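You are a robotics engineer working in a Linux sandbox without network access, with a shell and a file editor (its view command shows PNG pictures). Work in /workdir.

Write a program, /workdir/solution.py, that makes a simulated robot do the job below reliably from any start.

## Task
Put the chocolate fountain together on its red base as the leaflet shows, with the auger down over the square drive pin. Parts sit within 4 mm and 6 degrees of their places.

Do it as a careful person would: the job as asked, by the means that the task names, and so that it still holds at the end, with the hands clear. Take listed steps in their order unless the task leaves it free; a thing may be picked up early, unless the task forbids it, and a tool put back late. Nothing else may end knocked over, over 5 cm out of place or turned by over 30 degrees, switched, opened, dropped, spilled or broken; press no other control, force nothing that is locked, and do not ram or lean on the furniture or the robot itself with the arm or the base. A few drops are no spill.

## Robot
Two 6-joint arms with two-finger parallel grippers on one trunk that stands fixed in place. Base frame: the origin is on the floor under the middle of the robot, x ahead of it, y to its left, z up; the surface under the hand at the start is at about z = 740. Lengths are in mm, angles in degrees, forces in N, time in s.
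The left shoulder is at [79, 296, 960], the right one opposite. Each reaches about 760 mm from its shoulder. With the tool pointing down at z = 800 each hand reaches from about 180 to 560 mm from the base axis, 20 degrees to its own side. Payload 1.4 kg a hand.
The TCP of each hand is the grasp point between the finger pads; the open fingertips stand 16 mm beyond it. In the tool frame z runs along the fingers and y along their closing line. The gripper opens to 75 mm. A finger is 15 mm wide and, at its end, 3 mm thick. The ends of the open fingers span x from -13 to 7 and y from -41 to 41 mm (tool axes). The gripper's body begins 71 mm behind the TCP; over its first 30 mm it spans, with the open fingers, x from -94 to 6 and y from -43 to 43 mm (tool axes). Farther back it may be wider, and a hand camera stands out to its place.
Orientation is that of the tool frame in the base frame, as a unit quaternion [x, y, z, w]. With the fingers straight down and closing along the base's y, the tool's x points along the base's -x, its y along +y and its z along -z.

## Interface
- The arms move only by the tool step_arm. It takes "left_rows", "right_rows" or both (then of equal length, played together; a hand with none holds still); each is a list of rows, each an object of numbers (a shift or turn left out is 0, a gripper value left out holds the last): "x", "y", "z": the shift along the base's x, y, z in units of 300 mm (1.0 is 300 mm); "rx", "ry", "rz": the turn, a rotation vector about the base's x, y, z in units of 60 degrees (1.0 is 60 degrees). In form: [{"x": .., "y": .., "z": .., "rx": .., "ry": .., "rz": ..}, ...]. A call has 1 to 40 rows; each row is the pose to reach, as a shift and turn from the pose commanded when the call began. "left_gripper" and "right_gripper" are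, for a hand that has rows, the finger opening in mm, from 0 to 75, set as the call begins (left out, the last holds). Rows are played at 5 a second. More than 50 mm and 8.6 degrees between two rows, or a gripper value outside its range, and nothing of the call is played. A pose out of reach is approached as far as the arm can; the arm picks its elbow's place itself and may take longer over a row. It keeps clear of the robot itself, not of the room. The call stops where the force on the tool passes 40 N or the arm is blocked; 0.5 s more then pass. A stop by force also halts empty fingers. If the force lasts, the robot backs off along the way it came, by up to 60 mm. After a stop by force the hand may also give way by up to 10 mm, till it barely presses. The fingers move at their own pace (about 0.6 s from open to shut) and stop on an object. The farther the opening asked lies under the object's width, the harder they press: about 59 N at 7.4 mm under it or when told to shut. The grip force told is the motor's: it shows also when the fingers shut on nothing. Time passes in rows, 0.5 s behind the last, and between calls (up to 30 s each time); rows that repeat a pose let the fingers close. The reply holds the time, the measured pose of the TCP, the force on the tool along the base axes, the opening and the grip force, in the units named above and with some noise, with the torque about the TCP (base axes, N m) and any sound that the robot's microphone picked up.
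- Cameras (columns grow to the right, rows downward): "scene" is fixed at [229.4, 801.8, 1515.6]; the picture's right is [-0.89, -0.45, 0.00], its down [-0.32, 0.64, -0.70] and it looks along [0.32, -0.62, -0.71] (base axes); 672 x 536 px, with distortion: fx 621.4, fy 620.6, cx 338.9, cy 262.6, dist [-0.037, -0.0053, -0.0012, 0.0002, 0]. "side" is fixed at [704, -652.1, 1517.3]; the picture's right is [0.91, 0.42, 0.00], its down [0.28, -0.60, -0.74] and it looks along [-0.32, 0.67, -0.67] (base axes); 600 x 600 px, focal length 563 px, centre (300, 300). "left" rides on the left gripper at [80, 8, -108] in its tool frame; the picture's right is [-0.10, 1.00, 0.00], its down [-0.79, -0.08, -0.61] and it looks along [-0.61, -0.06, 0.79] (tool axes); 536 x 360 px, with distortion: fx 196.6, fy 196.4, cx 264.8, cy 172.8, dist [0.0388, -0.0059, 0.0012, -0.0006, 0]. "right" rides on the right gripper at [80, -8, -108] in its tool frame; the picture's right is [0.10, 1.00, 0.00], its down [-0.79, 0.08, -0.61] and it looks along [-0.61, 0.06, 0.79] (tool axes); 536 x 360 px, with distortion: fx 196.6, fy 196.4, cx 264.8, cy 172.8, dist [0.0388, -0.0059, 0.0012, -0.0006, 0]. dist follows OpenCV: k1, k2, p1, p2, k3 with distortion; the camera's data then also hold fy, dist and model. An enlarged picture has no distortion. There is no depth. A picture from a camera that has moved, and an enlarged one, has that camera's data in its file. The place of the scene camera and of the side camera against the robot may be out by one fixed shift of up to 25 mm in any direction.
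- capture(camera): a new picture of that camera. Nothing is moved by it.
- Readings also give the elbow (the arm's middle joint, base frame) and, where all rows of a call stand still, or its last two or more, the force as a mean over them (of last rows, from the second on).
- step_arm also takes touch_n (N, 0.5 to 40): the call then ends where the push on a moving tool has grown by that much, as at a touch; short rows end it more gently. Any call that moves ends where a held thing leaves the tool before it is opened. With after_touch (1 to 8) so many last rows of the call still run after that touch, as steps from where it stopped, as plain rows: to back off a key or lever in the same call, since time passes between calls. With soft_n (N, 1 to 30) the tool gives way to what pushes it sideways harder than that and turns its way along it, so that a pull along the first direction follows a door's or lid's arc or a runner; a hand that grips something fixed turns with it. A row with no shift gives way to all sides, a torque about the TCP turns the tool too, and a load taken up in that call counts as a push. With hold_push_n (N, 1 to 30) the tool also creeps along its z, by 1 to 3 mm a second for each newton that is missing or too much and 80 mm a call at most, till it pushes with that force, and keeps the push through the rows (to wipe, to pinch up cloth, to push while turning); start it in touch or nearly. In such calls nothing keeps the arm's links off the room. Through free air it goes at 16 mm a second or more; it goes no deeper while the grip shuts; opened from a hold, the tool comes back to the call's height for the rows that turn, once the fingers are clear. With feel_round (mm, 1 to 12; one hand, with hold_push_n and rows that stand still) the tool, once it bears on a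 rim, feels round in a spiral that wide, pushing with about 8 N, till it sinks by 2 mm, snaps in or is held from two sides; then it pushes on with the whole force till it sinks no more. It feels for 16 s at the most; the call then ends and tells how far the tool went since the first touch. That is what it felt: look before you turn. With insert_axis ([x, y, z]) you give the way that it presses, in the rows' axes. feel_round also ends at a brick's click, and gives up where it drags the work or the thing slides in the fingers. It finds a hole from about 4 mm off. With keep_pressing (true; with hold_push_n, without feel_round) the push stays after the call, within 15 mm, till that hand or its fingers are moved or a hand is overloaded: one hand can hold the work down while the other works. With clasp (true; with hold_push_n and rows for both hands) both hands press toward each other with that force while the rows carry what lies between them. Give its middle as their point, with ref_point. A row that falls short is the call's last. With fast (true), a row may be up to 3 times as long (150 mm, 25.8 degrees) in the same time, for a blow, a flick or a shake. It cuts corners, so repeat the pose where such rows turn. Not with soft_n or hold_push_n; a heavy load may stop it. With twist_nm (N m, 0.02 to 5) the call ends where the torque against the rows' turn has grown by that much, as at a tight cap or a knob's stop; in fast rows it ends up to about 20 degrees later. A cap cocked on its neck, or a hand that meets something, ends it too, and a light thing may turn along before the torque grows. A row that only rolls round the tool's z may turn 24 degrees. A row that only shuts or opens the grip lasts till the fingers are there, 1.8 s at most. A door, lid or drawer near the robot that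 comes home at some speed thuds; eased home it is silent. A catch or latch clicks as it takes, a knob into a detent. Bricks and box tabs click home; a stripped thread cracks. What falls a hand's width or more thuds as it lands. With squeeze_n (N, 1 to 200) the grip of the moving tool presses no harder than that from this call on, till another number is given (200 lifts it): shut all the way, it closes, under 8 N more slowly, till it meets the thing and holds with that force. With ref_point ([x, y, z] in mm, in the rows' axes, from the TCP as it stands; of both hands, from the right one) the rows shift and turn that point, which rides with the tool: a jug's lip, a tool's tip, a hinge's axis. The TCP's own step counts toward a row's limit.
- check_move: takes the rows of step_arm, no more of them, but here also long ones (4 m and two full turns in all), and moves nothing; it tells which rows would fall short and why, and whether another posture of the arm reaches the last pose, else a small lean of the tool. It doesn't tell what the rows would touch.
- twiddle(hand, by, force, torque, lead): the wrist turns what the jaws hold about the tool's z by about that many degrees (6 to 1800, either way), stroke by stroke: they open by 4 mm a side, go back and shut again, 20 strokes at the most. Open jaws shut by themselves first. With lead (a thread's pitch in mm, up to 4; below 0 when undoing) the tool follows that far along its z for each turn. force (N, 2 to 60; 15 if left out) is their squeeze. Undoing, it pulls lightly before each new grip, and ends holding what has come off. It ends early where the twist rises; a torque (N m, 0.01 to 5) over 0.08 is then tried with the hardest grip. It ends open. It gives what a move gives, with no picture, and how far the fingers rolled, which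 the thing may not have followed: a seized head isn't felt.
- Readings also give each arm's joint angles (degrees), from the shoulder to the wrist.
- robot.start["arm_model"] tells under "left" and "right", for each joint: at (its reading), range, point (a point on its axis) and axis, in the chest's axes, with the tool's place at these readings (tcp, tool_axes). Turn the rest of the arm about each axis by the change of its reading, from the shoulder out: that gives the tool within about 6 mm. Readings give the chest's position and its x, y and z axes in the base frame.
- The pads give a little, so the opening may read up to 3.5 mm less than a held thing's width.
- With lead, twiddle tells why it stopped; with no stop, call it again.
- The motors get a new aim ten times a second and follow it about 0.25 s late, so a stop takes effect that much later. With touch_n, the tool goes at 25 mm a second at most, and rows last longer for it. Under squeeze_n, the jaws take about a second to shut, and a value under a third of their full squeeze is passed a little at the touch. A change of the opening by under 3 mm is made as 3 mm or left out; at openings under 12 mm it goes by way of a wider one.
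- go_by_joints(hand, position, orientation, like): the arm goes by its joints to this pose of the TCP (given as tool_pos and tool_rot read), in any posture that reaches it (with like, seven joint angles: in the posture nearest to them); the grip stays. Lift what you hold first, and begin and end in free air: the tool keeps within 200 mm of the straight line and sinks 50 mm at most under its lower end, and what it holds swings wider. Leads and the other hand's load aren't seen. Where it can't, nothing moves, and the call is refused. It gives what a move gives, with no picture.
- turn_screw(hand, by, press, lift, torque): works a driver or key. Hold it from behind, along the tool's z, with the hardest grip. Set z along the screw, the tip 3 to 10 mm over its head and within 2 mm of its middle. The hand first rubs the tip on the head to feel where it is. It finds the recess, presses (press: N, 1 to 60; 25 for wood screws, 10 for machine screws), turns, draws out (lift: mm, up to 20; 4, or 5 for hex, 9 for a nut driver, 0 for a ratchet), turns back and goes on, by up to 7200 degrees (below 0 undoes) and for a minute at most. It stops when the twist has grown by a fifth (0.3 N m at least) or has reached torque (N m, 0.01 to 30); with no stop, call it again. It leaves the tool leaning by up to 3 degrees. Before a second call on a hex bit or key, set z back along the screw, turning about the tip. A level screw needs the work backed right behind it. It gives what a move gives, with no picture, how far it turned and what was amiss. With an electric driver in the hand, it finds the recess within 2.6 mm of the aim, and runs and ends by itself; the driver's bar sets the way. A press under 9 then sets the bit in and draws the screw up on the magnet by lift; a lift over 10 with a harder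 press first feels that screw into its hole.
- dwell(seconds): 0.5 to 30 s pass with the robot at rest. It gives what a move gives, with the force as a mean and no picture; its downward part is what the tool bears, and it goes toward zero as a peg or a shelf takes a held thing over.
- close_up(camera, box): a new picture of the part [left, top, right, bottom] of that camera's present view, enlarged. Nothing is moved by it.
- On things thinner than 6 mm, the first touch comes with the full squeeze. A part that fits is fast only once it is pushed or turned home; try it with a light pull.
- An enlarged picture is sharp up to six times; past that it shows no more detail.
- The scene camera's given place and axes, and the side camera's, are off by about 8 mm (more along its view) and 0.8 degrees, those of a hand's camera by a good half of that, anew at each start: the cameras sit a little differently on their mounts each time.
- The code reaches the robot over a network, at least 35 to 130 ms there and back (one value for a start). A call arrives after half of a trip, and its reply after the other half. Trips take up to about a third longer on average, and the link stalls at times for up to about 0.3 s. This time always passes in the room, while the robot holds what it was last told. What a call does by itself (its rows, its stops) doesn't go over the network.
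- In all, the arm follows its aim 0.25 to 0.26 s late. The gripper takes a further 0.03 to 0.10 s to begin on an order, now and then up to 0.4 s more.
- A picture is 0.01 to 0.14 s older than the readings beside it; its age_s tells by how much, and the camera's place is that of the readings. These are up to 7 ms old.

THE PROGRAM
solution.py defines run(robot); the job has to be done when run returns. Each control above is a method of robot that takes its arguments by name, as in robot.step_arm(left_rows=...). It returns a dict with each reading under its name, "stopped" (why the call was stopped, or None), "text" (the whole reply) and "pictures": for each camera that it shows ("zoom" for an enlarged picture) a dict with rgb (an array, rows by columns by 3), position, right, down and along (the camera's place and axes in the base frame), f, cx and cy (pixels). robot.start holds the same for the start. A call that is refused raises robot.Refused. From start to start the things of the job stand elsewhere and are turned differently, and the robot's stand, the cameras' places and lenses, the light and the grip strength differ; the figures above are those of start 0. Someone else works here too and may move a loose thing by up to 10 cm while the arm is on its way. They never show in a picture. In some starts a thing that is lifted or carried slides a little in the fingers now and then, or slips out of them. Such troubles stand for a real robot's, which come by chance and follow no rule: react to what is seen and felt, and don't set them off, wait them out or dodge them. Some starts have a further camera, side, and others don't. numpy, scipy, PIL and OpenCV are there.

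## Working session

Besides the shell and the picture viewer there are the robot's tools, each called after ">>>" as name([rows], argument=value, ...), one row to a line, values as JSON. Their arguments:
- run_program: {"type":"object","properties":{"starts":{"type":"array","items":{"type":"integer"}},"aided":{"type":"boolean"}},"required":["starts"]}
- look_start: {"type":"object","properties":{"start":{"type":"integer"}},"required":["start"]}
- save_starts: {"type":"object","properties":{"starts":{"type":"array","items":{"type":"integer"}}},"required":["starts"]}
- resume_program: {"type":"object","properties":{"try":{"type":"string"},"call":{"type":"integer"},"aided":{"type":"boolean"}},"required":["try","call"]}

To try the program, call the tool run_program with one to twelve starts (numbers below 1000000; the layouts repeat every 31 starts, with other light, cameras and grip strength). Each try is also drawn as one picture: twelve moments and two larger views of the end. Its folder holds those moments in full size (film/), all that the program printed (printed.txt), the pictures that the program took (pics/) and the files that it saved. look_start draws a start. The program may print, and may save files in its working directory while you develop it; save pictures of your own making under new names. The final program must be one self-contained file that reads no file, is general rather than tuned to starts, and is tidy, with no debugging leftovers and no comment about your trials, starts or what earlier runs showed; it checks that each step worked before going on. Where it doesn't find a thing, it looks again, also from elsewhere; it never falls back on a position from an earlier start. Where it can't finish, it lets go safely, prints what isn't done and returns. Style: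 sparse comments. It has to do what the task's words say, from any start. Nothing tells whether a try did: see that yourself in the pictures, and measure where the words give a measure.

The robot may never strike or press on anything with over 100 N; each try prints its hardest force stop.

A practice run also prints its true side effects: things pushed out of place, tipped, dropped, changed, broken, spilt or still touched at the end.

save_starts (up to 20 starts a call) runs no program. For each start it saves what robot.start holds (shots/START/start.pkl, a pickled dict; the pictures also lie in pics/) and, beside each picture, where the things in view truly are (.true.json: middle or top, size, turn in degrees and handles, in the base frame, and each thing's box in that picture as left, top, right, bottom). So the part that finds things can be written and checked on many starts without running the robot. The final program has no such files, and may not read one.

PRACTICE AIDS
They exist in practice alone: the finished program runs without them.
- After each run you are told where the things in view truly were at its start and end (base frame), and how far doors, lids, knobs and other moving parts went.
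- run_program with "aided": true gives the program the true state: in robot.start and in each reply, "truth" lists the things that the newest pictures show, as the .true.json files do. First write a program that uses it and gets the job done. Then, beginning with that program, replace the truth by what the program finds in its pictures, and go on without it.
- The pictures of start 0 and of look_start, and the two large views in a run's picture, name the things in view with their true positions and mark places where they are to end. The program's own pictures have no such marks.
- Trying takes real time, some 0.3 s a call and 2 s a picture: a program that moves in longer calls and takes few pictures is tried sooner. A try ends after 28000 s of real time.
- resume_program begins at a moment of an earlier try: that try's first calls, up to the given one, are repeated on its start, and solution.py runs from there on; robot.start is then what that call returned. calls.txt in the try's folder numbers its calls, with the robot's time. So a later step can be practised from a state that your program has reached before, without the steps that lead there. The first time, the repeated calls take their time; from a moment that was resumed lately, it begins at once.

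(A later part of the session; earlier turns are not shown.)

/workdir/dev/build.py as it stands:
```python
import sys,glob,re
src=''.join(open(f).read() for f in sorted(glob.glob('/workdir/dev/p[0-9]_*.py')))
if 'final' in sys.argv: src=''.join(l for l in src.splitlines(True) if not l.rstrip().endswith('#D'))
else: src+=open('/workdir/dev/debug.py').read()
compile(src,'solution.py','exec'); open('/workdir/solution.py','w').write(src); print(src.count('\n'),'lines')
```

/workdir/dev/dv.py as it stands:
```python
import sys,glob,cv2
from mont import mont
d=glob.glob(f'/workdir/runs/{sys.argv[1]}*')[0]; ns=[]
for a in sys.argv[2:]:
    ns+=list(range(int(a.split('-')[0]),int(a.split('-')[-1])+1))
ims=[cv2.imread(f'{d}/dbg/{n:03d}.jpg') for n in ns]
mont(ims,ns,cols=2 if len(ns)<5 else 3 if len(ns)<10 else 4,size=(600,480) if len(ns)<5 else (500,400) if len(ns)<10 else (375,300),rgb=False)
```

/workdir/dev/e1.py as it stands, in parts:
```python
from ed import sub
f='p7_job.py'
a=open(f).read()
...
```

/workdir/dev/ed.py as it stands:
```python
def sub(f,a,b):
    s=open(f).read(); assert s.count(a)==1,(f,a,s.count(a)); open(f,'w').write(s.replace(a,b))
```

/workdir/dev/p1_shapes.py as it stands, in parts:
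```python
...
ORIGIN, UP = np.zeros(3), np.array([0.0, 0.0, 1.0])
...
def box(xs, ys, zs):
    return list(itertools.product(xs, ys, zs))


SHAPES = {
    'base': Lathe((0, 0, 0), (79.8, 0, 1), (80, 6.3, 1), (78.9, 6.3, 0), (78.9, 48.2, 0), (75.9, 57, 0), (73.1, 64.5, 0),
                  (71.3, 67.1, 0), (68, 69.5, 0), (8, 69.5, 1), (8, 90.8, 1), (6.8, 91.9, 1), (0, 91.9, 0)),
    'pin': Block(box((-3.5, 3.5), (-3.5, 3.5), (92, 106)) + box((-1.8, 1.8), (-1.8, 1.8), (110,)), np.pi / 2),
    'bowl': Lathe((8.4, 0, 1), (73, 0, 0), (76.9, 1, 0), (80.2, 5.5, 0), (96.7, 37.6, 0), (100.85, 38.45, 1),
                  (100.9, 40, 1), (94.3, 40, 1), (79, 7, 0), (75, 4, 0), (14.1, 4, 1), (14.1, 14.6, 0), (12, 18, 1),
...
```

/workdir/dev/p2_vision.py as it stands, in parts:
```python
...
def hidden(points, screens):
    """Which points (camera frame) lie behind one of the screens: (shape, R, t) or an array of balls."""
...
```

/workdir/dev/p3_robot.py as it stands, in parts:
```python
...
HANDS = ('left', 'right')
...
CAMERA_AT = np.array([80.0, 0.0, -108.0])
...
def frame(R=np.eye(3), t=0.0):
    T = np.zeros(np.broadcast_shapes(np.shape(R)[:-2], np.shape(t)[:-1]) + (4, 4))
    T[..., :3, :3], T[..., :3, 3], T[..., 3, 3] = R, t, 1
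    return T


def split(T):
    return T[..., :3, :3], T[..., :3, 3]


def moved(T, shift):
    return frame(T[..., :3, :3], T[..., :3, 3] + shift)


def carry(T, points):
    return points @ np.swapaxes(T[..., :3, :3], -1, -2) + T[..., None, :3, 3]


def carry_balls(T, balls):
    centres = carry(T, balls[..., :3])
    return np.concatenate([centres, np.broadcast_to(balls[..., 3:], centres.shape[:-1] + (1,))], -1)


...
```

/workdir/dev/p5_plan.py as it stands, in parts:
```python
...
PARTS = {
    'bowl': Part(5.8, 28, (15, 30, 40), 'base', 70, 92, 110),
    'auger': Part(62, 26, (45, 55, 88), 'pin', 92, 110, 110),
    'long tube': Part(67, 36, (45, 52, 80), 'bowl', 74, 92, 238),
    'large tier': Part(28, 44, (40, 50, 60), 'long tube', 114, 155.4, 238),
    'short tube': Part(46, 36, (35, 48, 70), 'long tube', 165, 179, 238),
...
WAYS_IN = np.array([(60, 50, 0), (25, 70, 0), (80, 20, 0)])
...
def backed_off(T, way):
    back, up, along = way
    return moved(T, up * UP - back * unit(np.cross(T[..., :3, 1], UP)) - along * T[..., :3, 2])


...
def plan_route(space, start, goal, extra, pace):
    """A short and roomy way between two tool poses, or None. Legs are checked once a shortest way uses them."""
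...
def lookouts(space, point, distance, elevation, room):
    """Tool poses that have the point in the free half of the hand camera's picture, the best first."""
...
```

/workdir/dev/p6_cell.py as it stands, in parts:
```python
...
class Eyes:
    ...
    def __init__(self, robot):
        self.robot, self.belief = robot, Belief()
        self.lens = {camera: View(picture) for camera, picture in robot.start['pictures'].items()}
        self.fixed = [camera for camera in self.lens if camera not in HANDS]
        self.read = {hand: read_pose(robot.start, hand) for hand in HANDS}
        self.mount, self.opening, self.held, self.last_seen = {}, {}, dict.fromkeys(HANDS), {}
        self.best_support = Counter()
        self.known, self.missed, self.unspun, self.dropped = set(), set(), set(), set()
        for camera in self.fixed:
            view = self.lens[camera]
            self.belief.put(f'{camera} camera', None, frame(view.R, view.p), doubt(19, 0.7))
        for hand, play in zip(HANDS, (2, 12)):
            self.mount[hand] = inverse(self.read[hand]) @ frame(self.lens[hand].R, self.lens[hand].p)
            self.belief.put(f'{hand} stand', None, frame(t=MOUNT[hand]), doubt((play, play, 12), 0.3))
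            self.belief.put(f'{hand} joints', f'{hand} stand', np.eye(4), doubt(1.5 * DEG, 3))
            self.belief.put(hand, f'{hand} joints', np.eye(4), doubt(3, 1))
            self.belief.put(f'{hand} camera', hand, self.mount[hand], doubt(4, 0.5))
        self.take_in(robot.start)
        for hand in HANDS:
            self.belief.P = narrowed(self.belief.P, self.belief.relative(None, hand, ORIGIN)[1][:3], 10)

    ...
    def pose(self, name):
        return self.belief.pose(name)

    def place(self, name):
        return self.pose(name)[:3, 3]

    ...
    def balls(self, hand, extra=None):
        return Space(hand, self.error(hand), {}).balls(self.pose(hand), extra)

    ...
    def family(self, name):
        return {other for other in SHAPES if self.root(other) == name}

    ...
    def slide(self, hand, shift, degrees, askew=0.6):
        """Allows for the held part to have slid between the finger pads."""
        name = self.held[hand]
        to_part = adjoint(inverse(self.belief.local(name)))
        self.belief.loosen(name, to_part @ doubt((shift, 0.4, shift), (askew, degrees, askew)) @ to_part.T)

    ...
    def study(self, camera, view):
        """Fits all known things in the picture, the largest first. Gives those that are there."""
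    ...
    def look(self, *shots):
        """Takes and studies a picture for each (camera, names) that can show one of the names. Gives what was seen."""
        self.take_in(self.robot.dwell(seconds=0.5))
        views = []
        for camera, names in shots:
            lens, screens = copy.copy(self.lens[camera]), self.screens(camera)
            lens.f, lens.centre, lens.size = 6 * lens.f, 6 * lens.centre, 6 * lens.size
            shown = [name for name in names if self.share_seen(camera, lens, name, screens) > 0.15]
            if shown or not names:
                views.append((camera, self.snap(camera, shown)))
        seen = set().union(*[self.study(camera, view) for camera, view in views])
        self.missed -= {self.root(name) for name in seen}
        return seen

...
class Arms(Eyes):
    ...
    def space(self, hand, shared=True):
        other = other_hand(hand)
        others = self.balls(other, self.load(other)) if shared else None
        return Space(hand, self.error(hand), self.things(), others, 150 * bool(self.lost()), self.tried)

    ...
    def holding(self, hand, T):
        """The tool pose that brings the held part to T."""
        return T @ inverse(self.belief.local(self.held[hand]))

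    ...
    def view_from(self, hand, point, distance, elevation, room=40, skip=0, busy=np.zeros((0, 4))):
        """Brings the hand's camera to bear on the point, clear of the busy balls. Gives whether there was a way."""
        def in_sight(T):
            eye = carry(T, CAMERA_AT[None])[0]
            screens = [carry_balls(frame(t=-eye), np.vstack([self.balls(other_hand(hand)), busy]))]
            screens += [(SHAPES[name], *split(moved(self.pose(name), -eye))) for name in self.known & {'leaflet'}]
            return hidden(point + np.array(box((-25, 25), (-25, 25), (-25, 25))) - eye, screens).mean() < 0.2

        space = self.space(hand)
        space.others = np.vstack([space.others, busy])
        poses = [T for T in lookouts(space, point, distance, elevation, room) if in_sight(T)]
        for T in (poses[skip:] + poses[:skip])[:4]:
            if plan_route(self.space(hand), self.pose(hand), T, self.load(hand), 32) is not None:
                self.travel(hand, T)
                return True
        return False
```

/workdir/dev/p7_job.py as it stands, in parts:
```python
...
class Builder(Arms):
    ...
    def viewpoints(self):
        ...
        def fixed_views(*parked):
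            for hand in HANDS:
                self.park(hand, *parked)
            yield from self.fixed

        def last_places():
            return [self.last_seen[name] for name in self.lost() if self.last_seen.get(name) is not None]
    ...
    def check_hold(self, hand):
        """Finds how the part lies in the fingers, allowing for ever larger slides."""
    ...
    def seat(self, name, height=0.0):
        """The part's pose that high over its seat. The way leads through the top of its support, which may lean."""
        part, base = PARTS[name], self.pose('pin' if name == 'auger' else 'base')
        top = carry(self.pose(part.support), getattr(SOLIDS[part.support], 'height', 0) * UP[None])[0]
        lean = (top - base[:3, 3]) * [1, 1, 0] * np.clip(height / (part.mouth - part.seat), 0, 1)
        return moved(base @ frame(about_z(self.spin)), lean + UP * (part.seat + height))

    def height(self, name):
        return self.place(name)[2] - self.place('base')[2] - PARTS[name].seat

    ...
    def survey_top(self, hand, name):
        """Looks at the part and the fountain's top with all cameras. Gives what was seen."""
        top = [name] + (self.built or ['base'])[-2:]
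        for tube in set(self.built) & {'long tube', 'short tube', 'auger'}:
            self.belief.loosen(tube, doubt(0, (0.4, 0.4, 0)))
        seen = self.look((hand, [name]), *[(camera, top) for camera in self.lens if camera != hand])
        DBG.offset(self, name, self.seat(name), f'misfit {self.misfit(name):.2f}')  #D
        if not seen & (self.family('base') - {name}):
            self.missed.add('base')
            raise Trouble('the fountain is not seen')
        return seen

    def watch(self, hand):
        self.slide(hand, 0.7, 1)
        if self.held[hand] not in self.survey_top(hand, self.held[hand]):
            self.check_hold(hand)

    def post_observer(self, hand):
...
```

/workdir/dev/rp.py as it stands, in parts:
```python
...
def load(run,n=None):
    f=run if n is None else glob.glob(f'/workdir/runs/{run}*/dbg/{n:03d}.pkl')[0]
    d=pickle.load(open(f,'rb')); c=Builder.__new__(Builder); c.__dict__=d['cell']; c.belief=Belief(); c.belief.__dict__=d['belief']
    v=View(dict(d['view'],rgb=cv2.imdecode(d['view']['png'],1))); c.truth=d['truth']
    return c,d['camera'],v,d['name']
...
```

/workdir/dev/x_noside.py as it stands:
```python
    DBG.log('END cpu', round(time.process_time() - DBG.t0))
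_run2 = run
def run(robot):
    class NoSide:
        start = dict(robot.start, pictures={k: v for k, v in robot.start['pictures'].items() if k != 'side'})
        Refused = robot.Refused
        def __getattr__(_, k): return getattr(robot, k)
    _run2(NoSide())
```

```bash
cd /workdir/dev; cat rp.py; cat p3_robot.py | head -140
```

```text
# offline replay helpers
import glob,pickle,io
exec(''.join(open(f).read() for f in sorted(glob.glob('/workdir/dev/p[0-9]_*.py')))+open('/workdir/dev/debug.py').read())
from mont import mont
class Quiet:
    def __init__(s): s.fits=[]
    def __getattr__(s,k): return lambda *a,**kw: None
    def fit(s,cell,camera,view,name,fit,share,ok): s.fits.append((name,fit,share,ok))
DBG=Quiet()
def load(run,n=None):
    f=run if n is None else glob.glob(f'/workdir/runs/{run}*/dbg/{n:03d}.pkl')[0]
    d=pickle.load(open(f,'rb')); c=Builder.__new__(Builder); c.__dict__=d['cell']; c.belief=Belief(); c.belief.__dict__=d['belief']
    v=View(dict(d['view'],rgb=cv2.imdecode(d['view']['png'],1))); c.truth=d['truth']
    return c,d['camera'],v,d['name']
def draw(im,v,sh,R,t,scr=(),col=(255,255,0),k=1):
    P,_=outline(v,sh,R,t,scr,6/k)
    for u in ((v.pixels(P@R.T+t)+.5)*k-.5).round().astype(int): im[u[1]:u[1]+2,u[0]:u[0]+2]=col


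# ---------------------------------------------------------------- the arms

HANDS = ('left', 'right')
SIDE = {'left': 1, 'right': -1}
MOUNT = {hand: np.array([60.0, 300.0 * SIDE[hand], 960.0]) for hand in HANDS}
WRIST = np.array([-44.0, 0.0, -166.5])
UPPER_ARM, FOREARM, WRIST_LINK = 264.0, 252.2, 73.9
JOINT_LIMITS = np.array([(-125, 125), (-60, 118), (34, 175), (-88, 88), (-88, 88), (-118, 118)]) * DEG
WIDE_OPEN = 75.0
CAMERA_AT = np.array([80.0, 0.0, -108.0])
STAND = [Block(box((-110, 172), (-430, 430), (790, 847))), Block(box((-76, -28), (-24, 24), (847, 1700)))]

FINGER_EDGE = np.array([(-39, 1.4, -24), (-17.6, 0.3, 2.7), (-7.6, 0.1, 12.5), (-3, 0, 15.2), (6.5, 0.3, 16),
                        (6.5, 2.5, 16), (6, 2.8, 15.4), (6.2, 7.5, -11.2), (6.8, 22.5, -47.6)])
FINGER_ROOT = np.array([(7, 22.5, -62), (7, 0, -62), (-62, 0, -50), (-90, 0, -62), (-90, 12, -66)])
FINGER_BALLS = np.array([(0, 1.5, 9, 7.5), (-4, 3, -4, 11), (-2, 7, -22, 10), (-20, 4, -18, 12), (-2, 12, -44, 13),
                         (-25, 7, -42, 15), (-48, 5, -46, 14), (-76, 5, -60, 15)])
PALM = Block(box((-94, 6), (-48, 48), (-101, -60)))
PALM_BALLS = np.array([(x, y, -78, 19) for x in (-11, -44, -77) for y in (-30, 0, 30)]
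                      + [(-44, 0, z, 34) for z in (-105, -135, -165)] + [(-85, 0, -95, 20)])
CAMERA_BALLS = np.array([(x, 0, -132 + x / 7, 9) for x in range(0, 75, 14)] + [(87, 8, -118, 20)])


def frame(R=np.eye(3), t=0.0):
    T = np.zeros(np.broadcast_shapes(np.shape(R)[:-2], np.shape(t)[:-1]) + (4, 4))
    T[..., :3, :3], T[..., :3, 3], T[..., 3, 3] = R, t, 1
    return T


def split(T):
    return T[..., :3, :3], T[..., :3, 3]


def moved(T, shift):
    return frame(T[..., :3, :3], T[..., :3, 3] + shift)


def carry(T, points):
    return points @ np.swapaxes(T[..., :3, :3], -1, -2) + T[..., None, :3, 3]


def carry_balls(T, balls):
    centres = carry(T, balls[..., :3])
    return np.concatenate([centres, np.broadcast_to(balls[..., 3:], centres.shape[:-1] + (1,))], -1)


def dot(a, b):
    return (a * b).sum(-1)


def aim(bearing, tilt):
    """Tool axes with the fingers tilted from straight down towards the bearing and closing level."""
    bearing, tilt = np.broadcast_arrays(bearing, tilt)
    y = np.stack([-np.sin(bearing), np.cos(bearing), 0 * bearing], -1)
    z = np.stack([np.sin(tilt) * np.cos(bearing), np.sin(tilt) * np.sin(bearing), -np.cos(tilt)], -1)
    return np.stack([np.cross(y, z), y, z], -1)


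def bearing_from(origin, points):
    return np.arctan2(points[..., 1] - origin[1], points[..., 0] - origin[0])


def on_both_fingers(points, opening):
    return [(points + np.eye(points.shape[1])[1] * opening / 2) * np.r_[1, side, 1, 1][:points.shape[1]]
            for side in (1, -1)]


def finger_wire(opening):
    return Wire([pair for edge in on_both_fingers(FINGER_EDGE, opening) for pair in zip(edge, edge[1:])])


@functools.lru_cache
def hand_blocks(opening):
    pieces = (FINGER_EDGE[1:-1], np.vstack([FINGER_EDGE[[0, 1, -2]], (6.5, 0, -11)]),
              np.vstack([FINGER_EDGE[[0, -2, -1]], (6.5, 0, -11), FINGER_ROOT]))
    return [Block(corners) for piece in pieces for corners in on_both_fingers(piece, opening)] + [PALM]


def hand_balls(hand):
    return np.vstack([PALM_BALLS, CAMERA_BALLS * [1, SIDE[hand], 1, 1]])


def finger_balls(opening):
    return np.vstack(on_both_fingers(FINGER_BALLS, opening))


class Posture:
    """The elbow-up posture of an arm for one tool pose or many, as the motors read them."""

    def __init__(self, hand, T):
        self.hand, self.T = hand, T
        R, tcp = split(T)
        self.wrist = tcp + R @ WRIST
        out = unit((self.wrist - MOUNT[hand]) * [1, 1, 0])
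        self.side = np.cross(UP, out)
        swing = dot(R[..., 2], self.side)
        link = unit(R[..., 2] - swing[..., None] * self.side)
        self.hinge = np.cross(self.side, link)
        self.shoulder, self.knuckle = MOUNT[hand] + 20 * out, self.wrist - WRIST_LINK * link

        def lean(v):
            return np.arctan2(dot(v, out), v[..., 2])

        far = length(self.knuckle - self.shoulder)
        upper = lean(self.knuckle - self.shoulder) - np.arccos(
            np.clip((UPPER_ARM ** 2 + far ** 2 - FOREARM ** 2) / (2 * UPPER_ARM * far), -1, 1))
        along = np.sin(upper)[..., None] * out + np.cos(upper)[..., None] * UP
        self.elbow = self.shoulder + UPPER_ARM * along
        bend = wrap(lean(self.knuckle - self.elbow) - upper) + 13.76 * DEG
        self.angles = np.stack([bearing_from(MOUNT[hand], self.wrist), upper, bend, wrap(lean(link) - upper - bend),
                                np.arcsin(np.clip(swing, -1, 1)),
                                np.arctan2(dot(self.hinge, R[..., 1]), dot(self.hinge, R[..., 0]))], -1)
        camera = tcp + R @ CAMERA_BALLS[-1, :3] - self.shoulder
        clear = length(camera - np.clip(dot(camera, along), 0, UPPER_ARM)[..., None] * along) - 65
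        self.slack = np.minimum(self.angles - JOINT_LIMITS[:, 0], JOINT_LIMITS[:, 1] - self.angles).min(-1)
        self.slack = np.minimum(self.slack, clear / FOREARM)
        self.slack = np.where(length((self.wrist - MOUNT[hand])[..., :2]) < 110, -1, self.slack)

    def screws(self):
        """Shift and turn of the tool, along its own axes, per turn of each joint."""
        R, tcp = split(self.T)
        axes = np.array([UP, self.side, self.side, self.side, self.hinge, R[:, 2]])
        points = np.array([MOUNT[self.hand], self.shoulder, self.elbow, self.knuckle, self.wrist, self.wrist])
        return np.hstack([np.cross(axes, tcp - points) @ R, axes @ R]).T

    def balls(self):
        balls = [(self.wrist - along * self.hinge, 36) for along in (48, 72)]
        balls += [(self.knuckle + share * (self.wrist - self.knuckle), 42) for share in (0, 0.5)]
        ahead = unit(self.knuckle - self.elbow)
        corner = self.elbow + 14 * ahead + 58 * np.cross(ahead, self.side)
        for a, b in ((self.shoulder, self.elbow), (self.elbow, self.knuckle), (corner, self.knuckle)):
            balls += [(a + share * (b - a), 47) for share in np.arange(6) / 6]
        return np.stack([np.concatenate([c, np.full(c.shape[:-1] + (1,), r)], -1) for c, r in balls], -2)
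```

```bash
cd /workdir/dev; cat > z8.py <<'EOF'
from rp import *
c,cam,v,_=load('018_start68',129)
hand='left'; other='right'; name='large tier'
print(c.pose(hand).round(2)); print(c.pose(other).round(2), {n:c.place(n).round() for n in c.known})
home=c.holding(hand,c.seat(name))
busy=c.space(hand).balls(np.array([home, backed_off(home, WAYS_IN[1])])).reshape(-1,4)
point=c.place('base')+UP*(PARTS[name].over-10)
def in_sight(T):
    eye = carry(T, CAMERA_AT[None])[0]
    screens = [carry_balls(frame(t=-eye), np.vstack([c.balls(hand), busy]))]
    screens += [(SHAPES[name], *split(moved(c.pose(name), -eye))) for name in c.known & {'leaflet'}]
    return hidden(point + np.array(box((-25, 25), (-25, 25), (-25, 25))) - eye, screens).mean()
sp=c.space(other); sp.others=np.vstack([sp.others,busy])
for d,e,r in ((280,20,35),(280,20,25),(400,20,35),(280,40,35)):
    P=lookouts(sp,point,d,e,r)
    print(d,e,r,len(P),[round(float(in_sight(T)),2) for T in P][:40])
    for T in [T for T in P if in_sight(T)<.2][:4]: print('  ',T[:3,3],plan_route(c.space(other),c.pose(other),T,c.load(other),32) is not None)
EOF
PYTHONPATH=. python3 z8.py; python3 dv.py 018_start68 130 134
```

```text
Traceback (most recent call last):
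  File "/workdir/dev/z8.py", line 1, in <module>
    from rp import *
  File "/workdir/dev/rp.py", line 3, in <module>
    exec(''.join(open(f).read() for f in sorted(glob.glob('/workdir/dev/p[0-9]_*.py')))+open('/workdir/dev/debug.py').read())
    ~~~~^^^^^^^^^^^^^^^^^^^^^^^^^^^^^^^^^^^^^^^^^^^^^^^^^^^^^^^^^^^^^^^^^^^^^^^^^^^^^^^^^^^^^^^^^^^^^^^^^^^^^^^^^^^^^^^^^^^^^
  File "<string>", line 11, in <module>
ModuleNotFoundError: No module named 'cv2'
```

View /workdir/v/a.png

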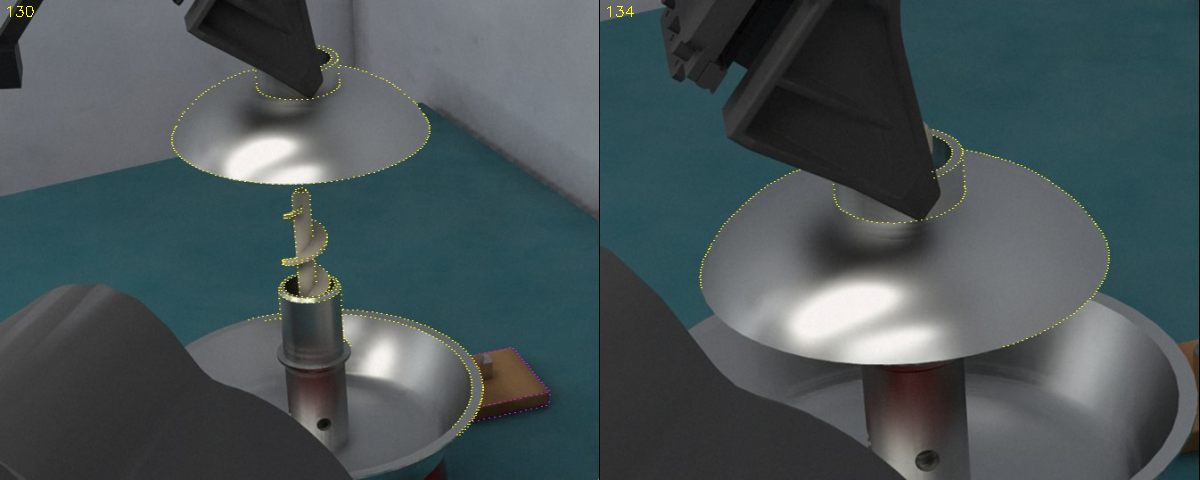

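```bash
cd /workdir/dev; python3 z8.py
```

```text
[[  -0.6    0.3    0.7  527.4]
 [   0.2    0.9   -0.2  154.1]
 [  -0.8   -0.    -0.6 1055.8]
 [   0.     0.     0.     1. ]]
[[  -0.6    0.7    0.4  241.4]
 [   0.6    0.7   -0.4 -475. ]
 [  -0.6   -0.    -0.8 1028.7]
 [   0.     0.     0.     1. ]] {'pin': array([529., 155., 741.]), 'auger': array([530., 156., 832.]), 'bowl': array([530., 155., 810.]), 'leaflet': array([ 719., -183.,  739.]), 'peg block': array([712., 258., 740.]), 'short tube': array([ 502., -173.,  740.]), 'long tube': array([531., 155., 814.]), 'crown': array([ 428., -171.,  740.]), 'small tier': array([ 475., -307.,  740.]), 'large tier': array([ 532.,  152., 1014.]), 'base': array([529., 155., 741.])}
280 20 35 28 [0.5, 0.25, 0.5, 0.38, 0.62, 0.25, 0.5, 0.62, 0.25, 0.25, 0.25, 0.5, 0.62, 0.38, 0.5, 0.62, 0.25, 0.62, 0.25, 0.25, 0.5, 0.62, 0.38, 0.5, 0.25, 0.62, 0.25, 0.75]
280 20 25 30 [0.5, 0.5, 0.25, 0.5, 0.38, 0.62, 0.25, 0.5, 0.62, 0.25, 0.25, 0.25, 0.5, 0.62, 0.38, 0.5, 0.62, 0.25, 0.62, 0.25, 0.75, 0.25, 0.5, 0.62, 0.38, 0.5, 0.25, 0.62, 0.25, 0.75]
400 20 35 30 [0.5, 0.62, 0.38, 0.5, 0.62, 0.25, 0.62, 0.25, 0.5, 0.38, 0.62, 0.5, 0.25, 0.5, 0.62, 0.38, 0.62, 0.25, 0.75, 0.5, 0.62, 0.25, 0.25, 0.25, 0.75, 0.25, 0.5, 0.62, 0.38, 0.25]
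280 40 35 1 [0.62]
```

```bash
cd /workdir/dev; mkdir -p old/v5; cp p[0-9]_*.py old/v5/; cat > e3.py <<'EOF'
from ed import sub
sub('p6_cell.py','''        for hand in HANDS:
            self.opening[hand] = reply[f'{hand}_opening']
''','''        for hand in HANDS:
            if self.held[hand] and abs(reply[f'{hand}_opening'] - self.opening[hand]) > 1.2:
                self.slide(hand, 2, 4, 6)
            self.opening[hand] = reply[f'{hand}_opening']
''')
sub('p6_cell.py','''        self.best_support = Counter()
''','''        self.best_support, self.sightings = Counter(), {}
''')
sub('p6_cell.py','''        seen = set().union(*[self.study(camera, view) for camera, view in views])
''','''        self.sightings = {camera: self.study(camera, view) for camera, view in views}
        seen = set().union(*self.sightings.values())
''')
sub('p6_cell.py','''        def in_sight(T):
''','''        def covered(T):
''')
sub('p6_cell.py','''- eye, screens).mean() < 0.2
''','''- eye, screens).mean()
''')
sub('p6_cell.py','''        poses = [T for T in lookouts(space, point, distance, elevation, room) if in_sight(T)]
''','''        poses = [(covered(T), T) for T in lookouts(space, point, distance, elevation, room)]
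        poses = [T for share, T in poses if share < 0.2] or [T for share, T in poses if share < 0.4]
''')
sub('p7_job.py','''        if not seen & (self.family('base') - {name}):
            self.missed.add('base')
''','''        threaded = self.height(name) < PARTS[name].over - PARTS[name].seat
        if not seen & (self.family('base') - {name}) and (not threaded or 'base' in self.missed):
            self.missed.add('base')
''')
sub('p7_job.py','''        if self.held[hand] not in self.survey_top(hand, self.held[hand]):
            self.check_hold(hand)
''','''        seen = self.survey_top(hand, self.held[hand])
        if self.held[hand] not in self.sightings.get(hand, seen):
            self.check_hold(hand)
''')
EOF
python3 e3.py && python3 build.py && cat x_noside.py | head -3; cat lint.py; rm -rf ../runs/01[0-6]_*/pics ../runs/01[0-6]_*/dbg; du -sh ../runs; ls ../runs/018_start68; ls ..
```

```text
2254 lines
    DBG.log('END cpu', round(time.process_time() - DBG.t0))
_run2 = run
def run(robot):
import ast,sys,builtins,re
src=open('/workdir/solution.py').read(); tree=ast.parse(src)
defined=set(dir(builtins)); attrs=set()
for n in ast.walk(tree):
    if isinstance(n,(ast.FunctionDef,ast.ClassDef)): defined.add(n.name); attrs.add(n.name)
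    elif isinstance(n,ast.Name) and not isinstance(n.ctx,ast.Load): defined.add(n.id); attrs.add(n.id)
    elif isinstance(n,ast.arg): defined.add(n.arg)
    elif isinstance(n,ast.alias): defined.add((n.asname or n.name).split('.')[0])
    elif isinstance(n,ast.ExceptHandler) and n.name: defined.add(n.name)
    elif isinstance(n,ast.Attribute) and not isinstance(n.ctx,ast.Load): attrs.add(n.attr)
for n in ast.walk(tree):
    if isinstance(n,ast.Name) and n.id not in defined: print('undefined',n.id,n.lineno)
    if isinstance(n,ast.Attribute) and isinstance(n.value,ast.Name) and n.value.id=='self' and n.attr not in attrs: print('attr',n.attr,n.lineno)
for n in ast.walk(tree):
    if isinstance(n,(ast.FunctionDef,ast.ClassDef)) and len(re.findall(r'\b'+n.name+r'\b',src))<2: print('unused',n.name)
for n in tree.body:
    if isinstance(n,ast.Assign):
        for t in ast.walk(n.targets[0]):
            if isinstance(t,ast.Name) and len(re.findall(r'\b'+t.id+r'\b',src))<2: print('unused',t.id)
if 'DBG' not in src:
    for i,l in enumerate(src.split('\n')):
        if len(l)>124: print('long',i+1,len(l))
3.9G	../runs
calls.txt
dbg
film
film.png
log.txt
moves.pkl
pics
printed.txt
solution.py
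dev
lay.py
pics
runs
shots
solution.py
start0
v
```

```bash
cd /workdir/dev; sed -i 1d x_noside.py; cat x_noside.py >> ../solution.py; tail -12 ../solution.py; python3 lint.py
```

```text
    spy = DBG.start(robot)
    try: _run(spy)
    except Exception:
        DBG.log(traceback.format_exc()); print(traceback.format_exc()[-600:])
    DBG.log('END cpu', round(time.process_time() - DBG.t0))
_run2 = run
def run(robot):
    class NoSide:
        start = dict(robot.start, pictures={k: v for k, v in robot.start['pictures'].items() if k != 'side'})
        Refused = robot.Refused
        def __getattr__(_, k): return getattr(robot, k)
    _run2(NoSide())
```

>>> run_program(starts=[68,90,59,99], aided=true)

```text
start 68: the program ran to its end; ended at 819 s after 812 calls; force stops 0; side effects: none; picture: runs/019_start68/film.png
truly, at the start (base frame, mm): fountain base middle [528.0, 156.0, 795.0], turned 71.0 degrees; fountain bowl middle [481.0, 463.0, 760.0], turned -8.0 degrees; fountain auger middle [711.0, 259.0, 825.0], turned -99.0 degrees; long tower tube middle [722.0, 421.0, 792.0], turned -80.0 degrees; large fountain tier middle [471.0, -39.0, 760.0], turned -88.0 degrees; short tower tube middle [501.0, -172.0, 778.0], turned -165.0 degrees; small fountain tier middle [473.0, -306.0, 758.0], turned -152.0 degrees; fountain crown middle [427.0, -170.0, 755.0], turned 176.0 degrees; fountain leaflet middle [719.0, -182.0, 873.0], turned -84.0 degrees
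truly, at the end (base frame, mm): fountain base middle [528.0, 156.0, 795.0], turned 71.0 degrees; fountain bowl middle [529.0, 156.0, 830.0], turned -43.0 degrees; fountain auger middle [529.0, 156.0, 905.0], turned -109.0 degrees; long tower tube middle [530.0, 156.0, 866.0], turned -104.0 degrees; large fountain tier middle [530.0, 156.0, 874.0], turned -68.0 degrees; short tower tube middle [530.0, 156.0, 943.0], turned -154.0 degrees; small fountain tier middle [529.0, 156.0, 947.0], turned -121.0 degrees; fountain crown middle [530.0, 156.0, 984.0], turned -150.0 degrees
The fountain is put together.

start 90: the program ran to its end; ended at 278 s after 239 calls; force stops 0; side effects: none; picture: runs/019_start90/film.png
truly, at the start (base frame, mm): fountain base middle [422.0, 191.0, 795.0], turned -4.0 degrees; fountain bowl middle [488.0, 514.0, 760.0], turned -34.0 degrees; fountain auger middle [801.0, 244.0, 825.0], turned -72.0 degrees; long tower tube middle [679.0, 148.0, 792.0], turned -172.0 degrees; large fountain tier middle [435.0, 6.0, 760.0], turned -91.0 degrees; short tower tube middle [605.0, 227.0, 778.0], turned -95.0 degrees; small fountain tier middle [429.0, -190.0, 758.0], turned 175.0 degrees; fountain crown middle [634.0, 12.0, 755.0], turned -20.0 degrees
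truly, at the end (base frame, mm): fountain base middle [422.0, 191.0, 795.0], turned -4.0 degrees; fountain bowl middle [422.0, 190.0, 830.0], turned -79.0 degrees; fountain auger middle [545.0, 468.0, 752.0], turned 37.0 degrees; long tower tube middle [679.0, 148.0, 792.0], turned -172.0 degrees; large fountain tier middle [435.0, 6.0, 760.0], turned -91.0 degrees; short tower tube middle [605.0, 227.0, 778.0], turned -95.0 degrees; small fountain tier middle [429.0, -190.0, 758.0], turned 175.0 degrees; fountain crown middle [634.0, 12.0, 755.0], turned -20.0 degrees
Setback: the auger does not go down
Setback: the auger slipped out of the left hand
The peg block is no longer where it was.
Setback: no grip on the auger
Setback: no grip on the auger
Setback: no grip on the auger
Setback: no grip on the auger
Setback: no grip on the auger
Setback: no grip on the auger
Not fitted: auger, long tube, large tier, short tube, small tier, crown

start 59: the program ran to its end; ended at 702 s after 680 calls; force stops 0; side effects: none; picture: runs/019_start59/film.png
truly, at the start (base frame, mm): fountain base middle [422.0, 191.0, 795.0], turned -4.0 degrees; fountain bowl middle [488.0, 514.0, 760.0], turned -34.0 degrees; fountain auger middle [801.0, 244.0, 825.0], turned -72.0 degrees; long tower tube middle [679.0, 148.0, 792.0], turned -172.0 degrees; large fountain tier middle [435.0, 6.0, 760.0], turned -91.0 degrees; short tower tube middle [605.0, 227.0, 778.0], turned -95.0 degrees; small fountain tier middle [429.0, -190.0, 758.0], turned 175.0 degrees; fountain crown middle [634.0, 12.0, 755.0], turned -20.0 degrees
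truly, at the end (base frame, mm): fountain base middle [422.0, 191.0, 795.0], turned -4.0 degrees; fountain bowl middle [423.0, 190.0, 830.0], turned -79.0 degrees; fountain auger middle [422.0, 190.0, 905.0], turned -94.0 degrees; long tower tube middle [423.0, 190.0, 866.0], turned 144.0 degrees; large fountain tier middle [424.0, 191.0, 874.0], turned -81.0 degrees; short tower tube middle [423.0, 190.0, 943.0], turned -84.0 degrees; small fountain tier middle [423.0, 191.0, 947.0], turned -145.0 degrees; fountain crown middle [423.0, 190.0, 984.0], turned -31.0 degrees
The fountain is put together.

start 99: the program ran to its end; ended at 742 s after 689 calls; force stops 0; side effects: none; picture: runs/019_start99/film.png
truly, at the start (base frame, mm): fountain base middle [528.0, 156.0, 795.0], turned 71.0 degrees; fountain bowl middle [481.0, 463.0, 760.0], turned -8.0 degrees; fountain auger middle [711.0, 259.0, 825.0], turned -99.0 degrees; long tower tube middle [722.0, 421.0, 792.0], turned -80.0 degrees; large fountain tier middle [471.0, -39.0, 760.0], turned -88.0 degrees; short tower tube middle [501.0, -172.0, 778.0], turned -165.0 degrees; small fountain tier middle [473.0, -306.0, 758.0], turned -152.0 degrees; fountain crown middle [427.0, -170.0, 755.0], turned 176.0 degrees; fountain leaflet middle [719.0, -182.0, 873.0], turned -84.0 degrees
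truly, at the end (base frame, mm): fountain base middle [528.0, 156.0, 795.0], turned 71.0 degrees; fountain bowl middle [529.0, 156.0, 830.0], turned -38.0 degrees; fountain auger middle [528.0, 156.0, 905.0], turned -111.0 degrees; long tower tube middle [530.0, 156.0, 866.0], turned -101.0 degrees; large fountain tier middle [529.0, 156.0, 874.0], turned -66.0 degrees; short tower tube middle [528.0, 156.0, 943.0], turned -139.0 degrees; small fountain tier middle [529.0, 156.0, 947.0], turned -117.0 degrees; fountain crown middle [527.0, 156.0, 984.0], turned -150.0 degrees
The fountain is put together.
```

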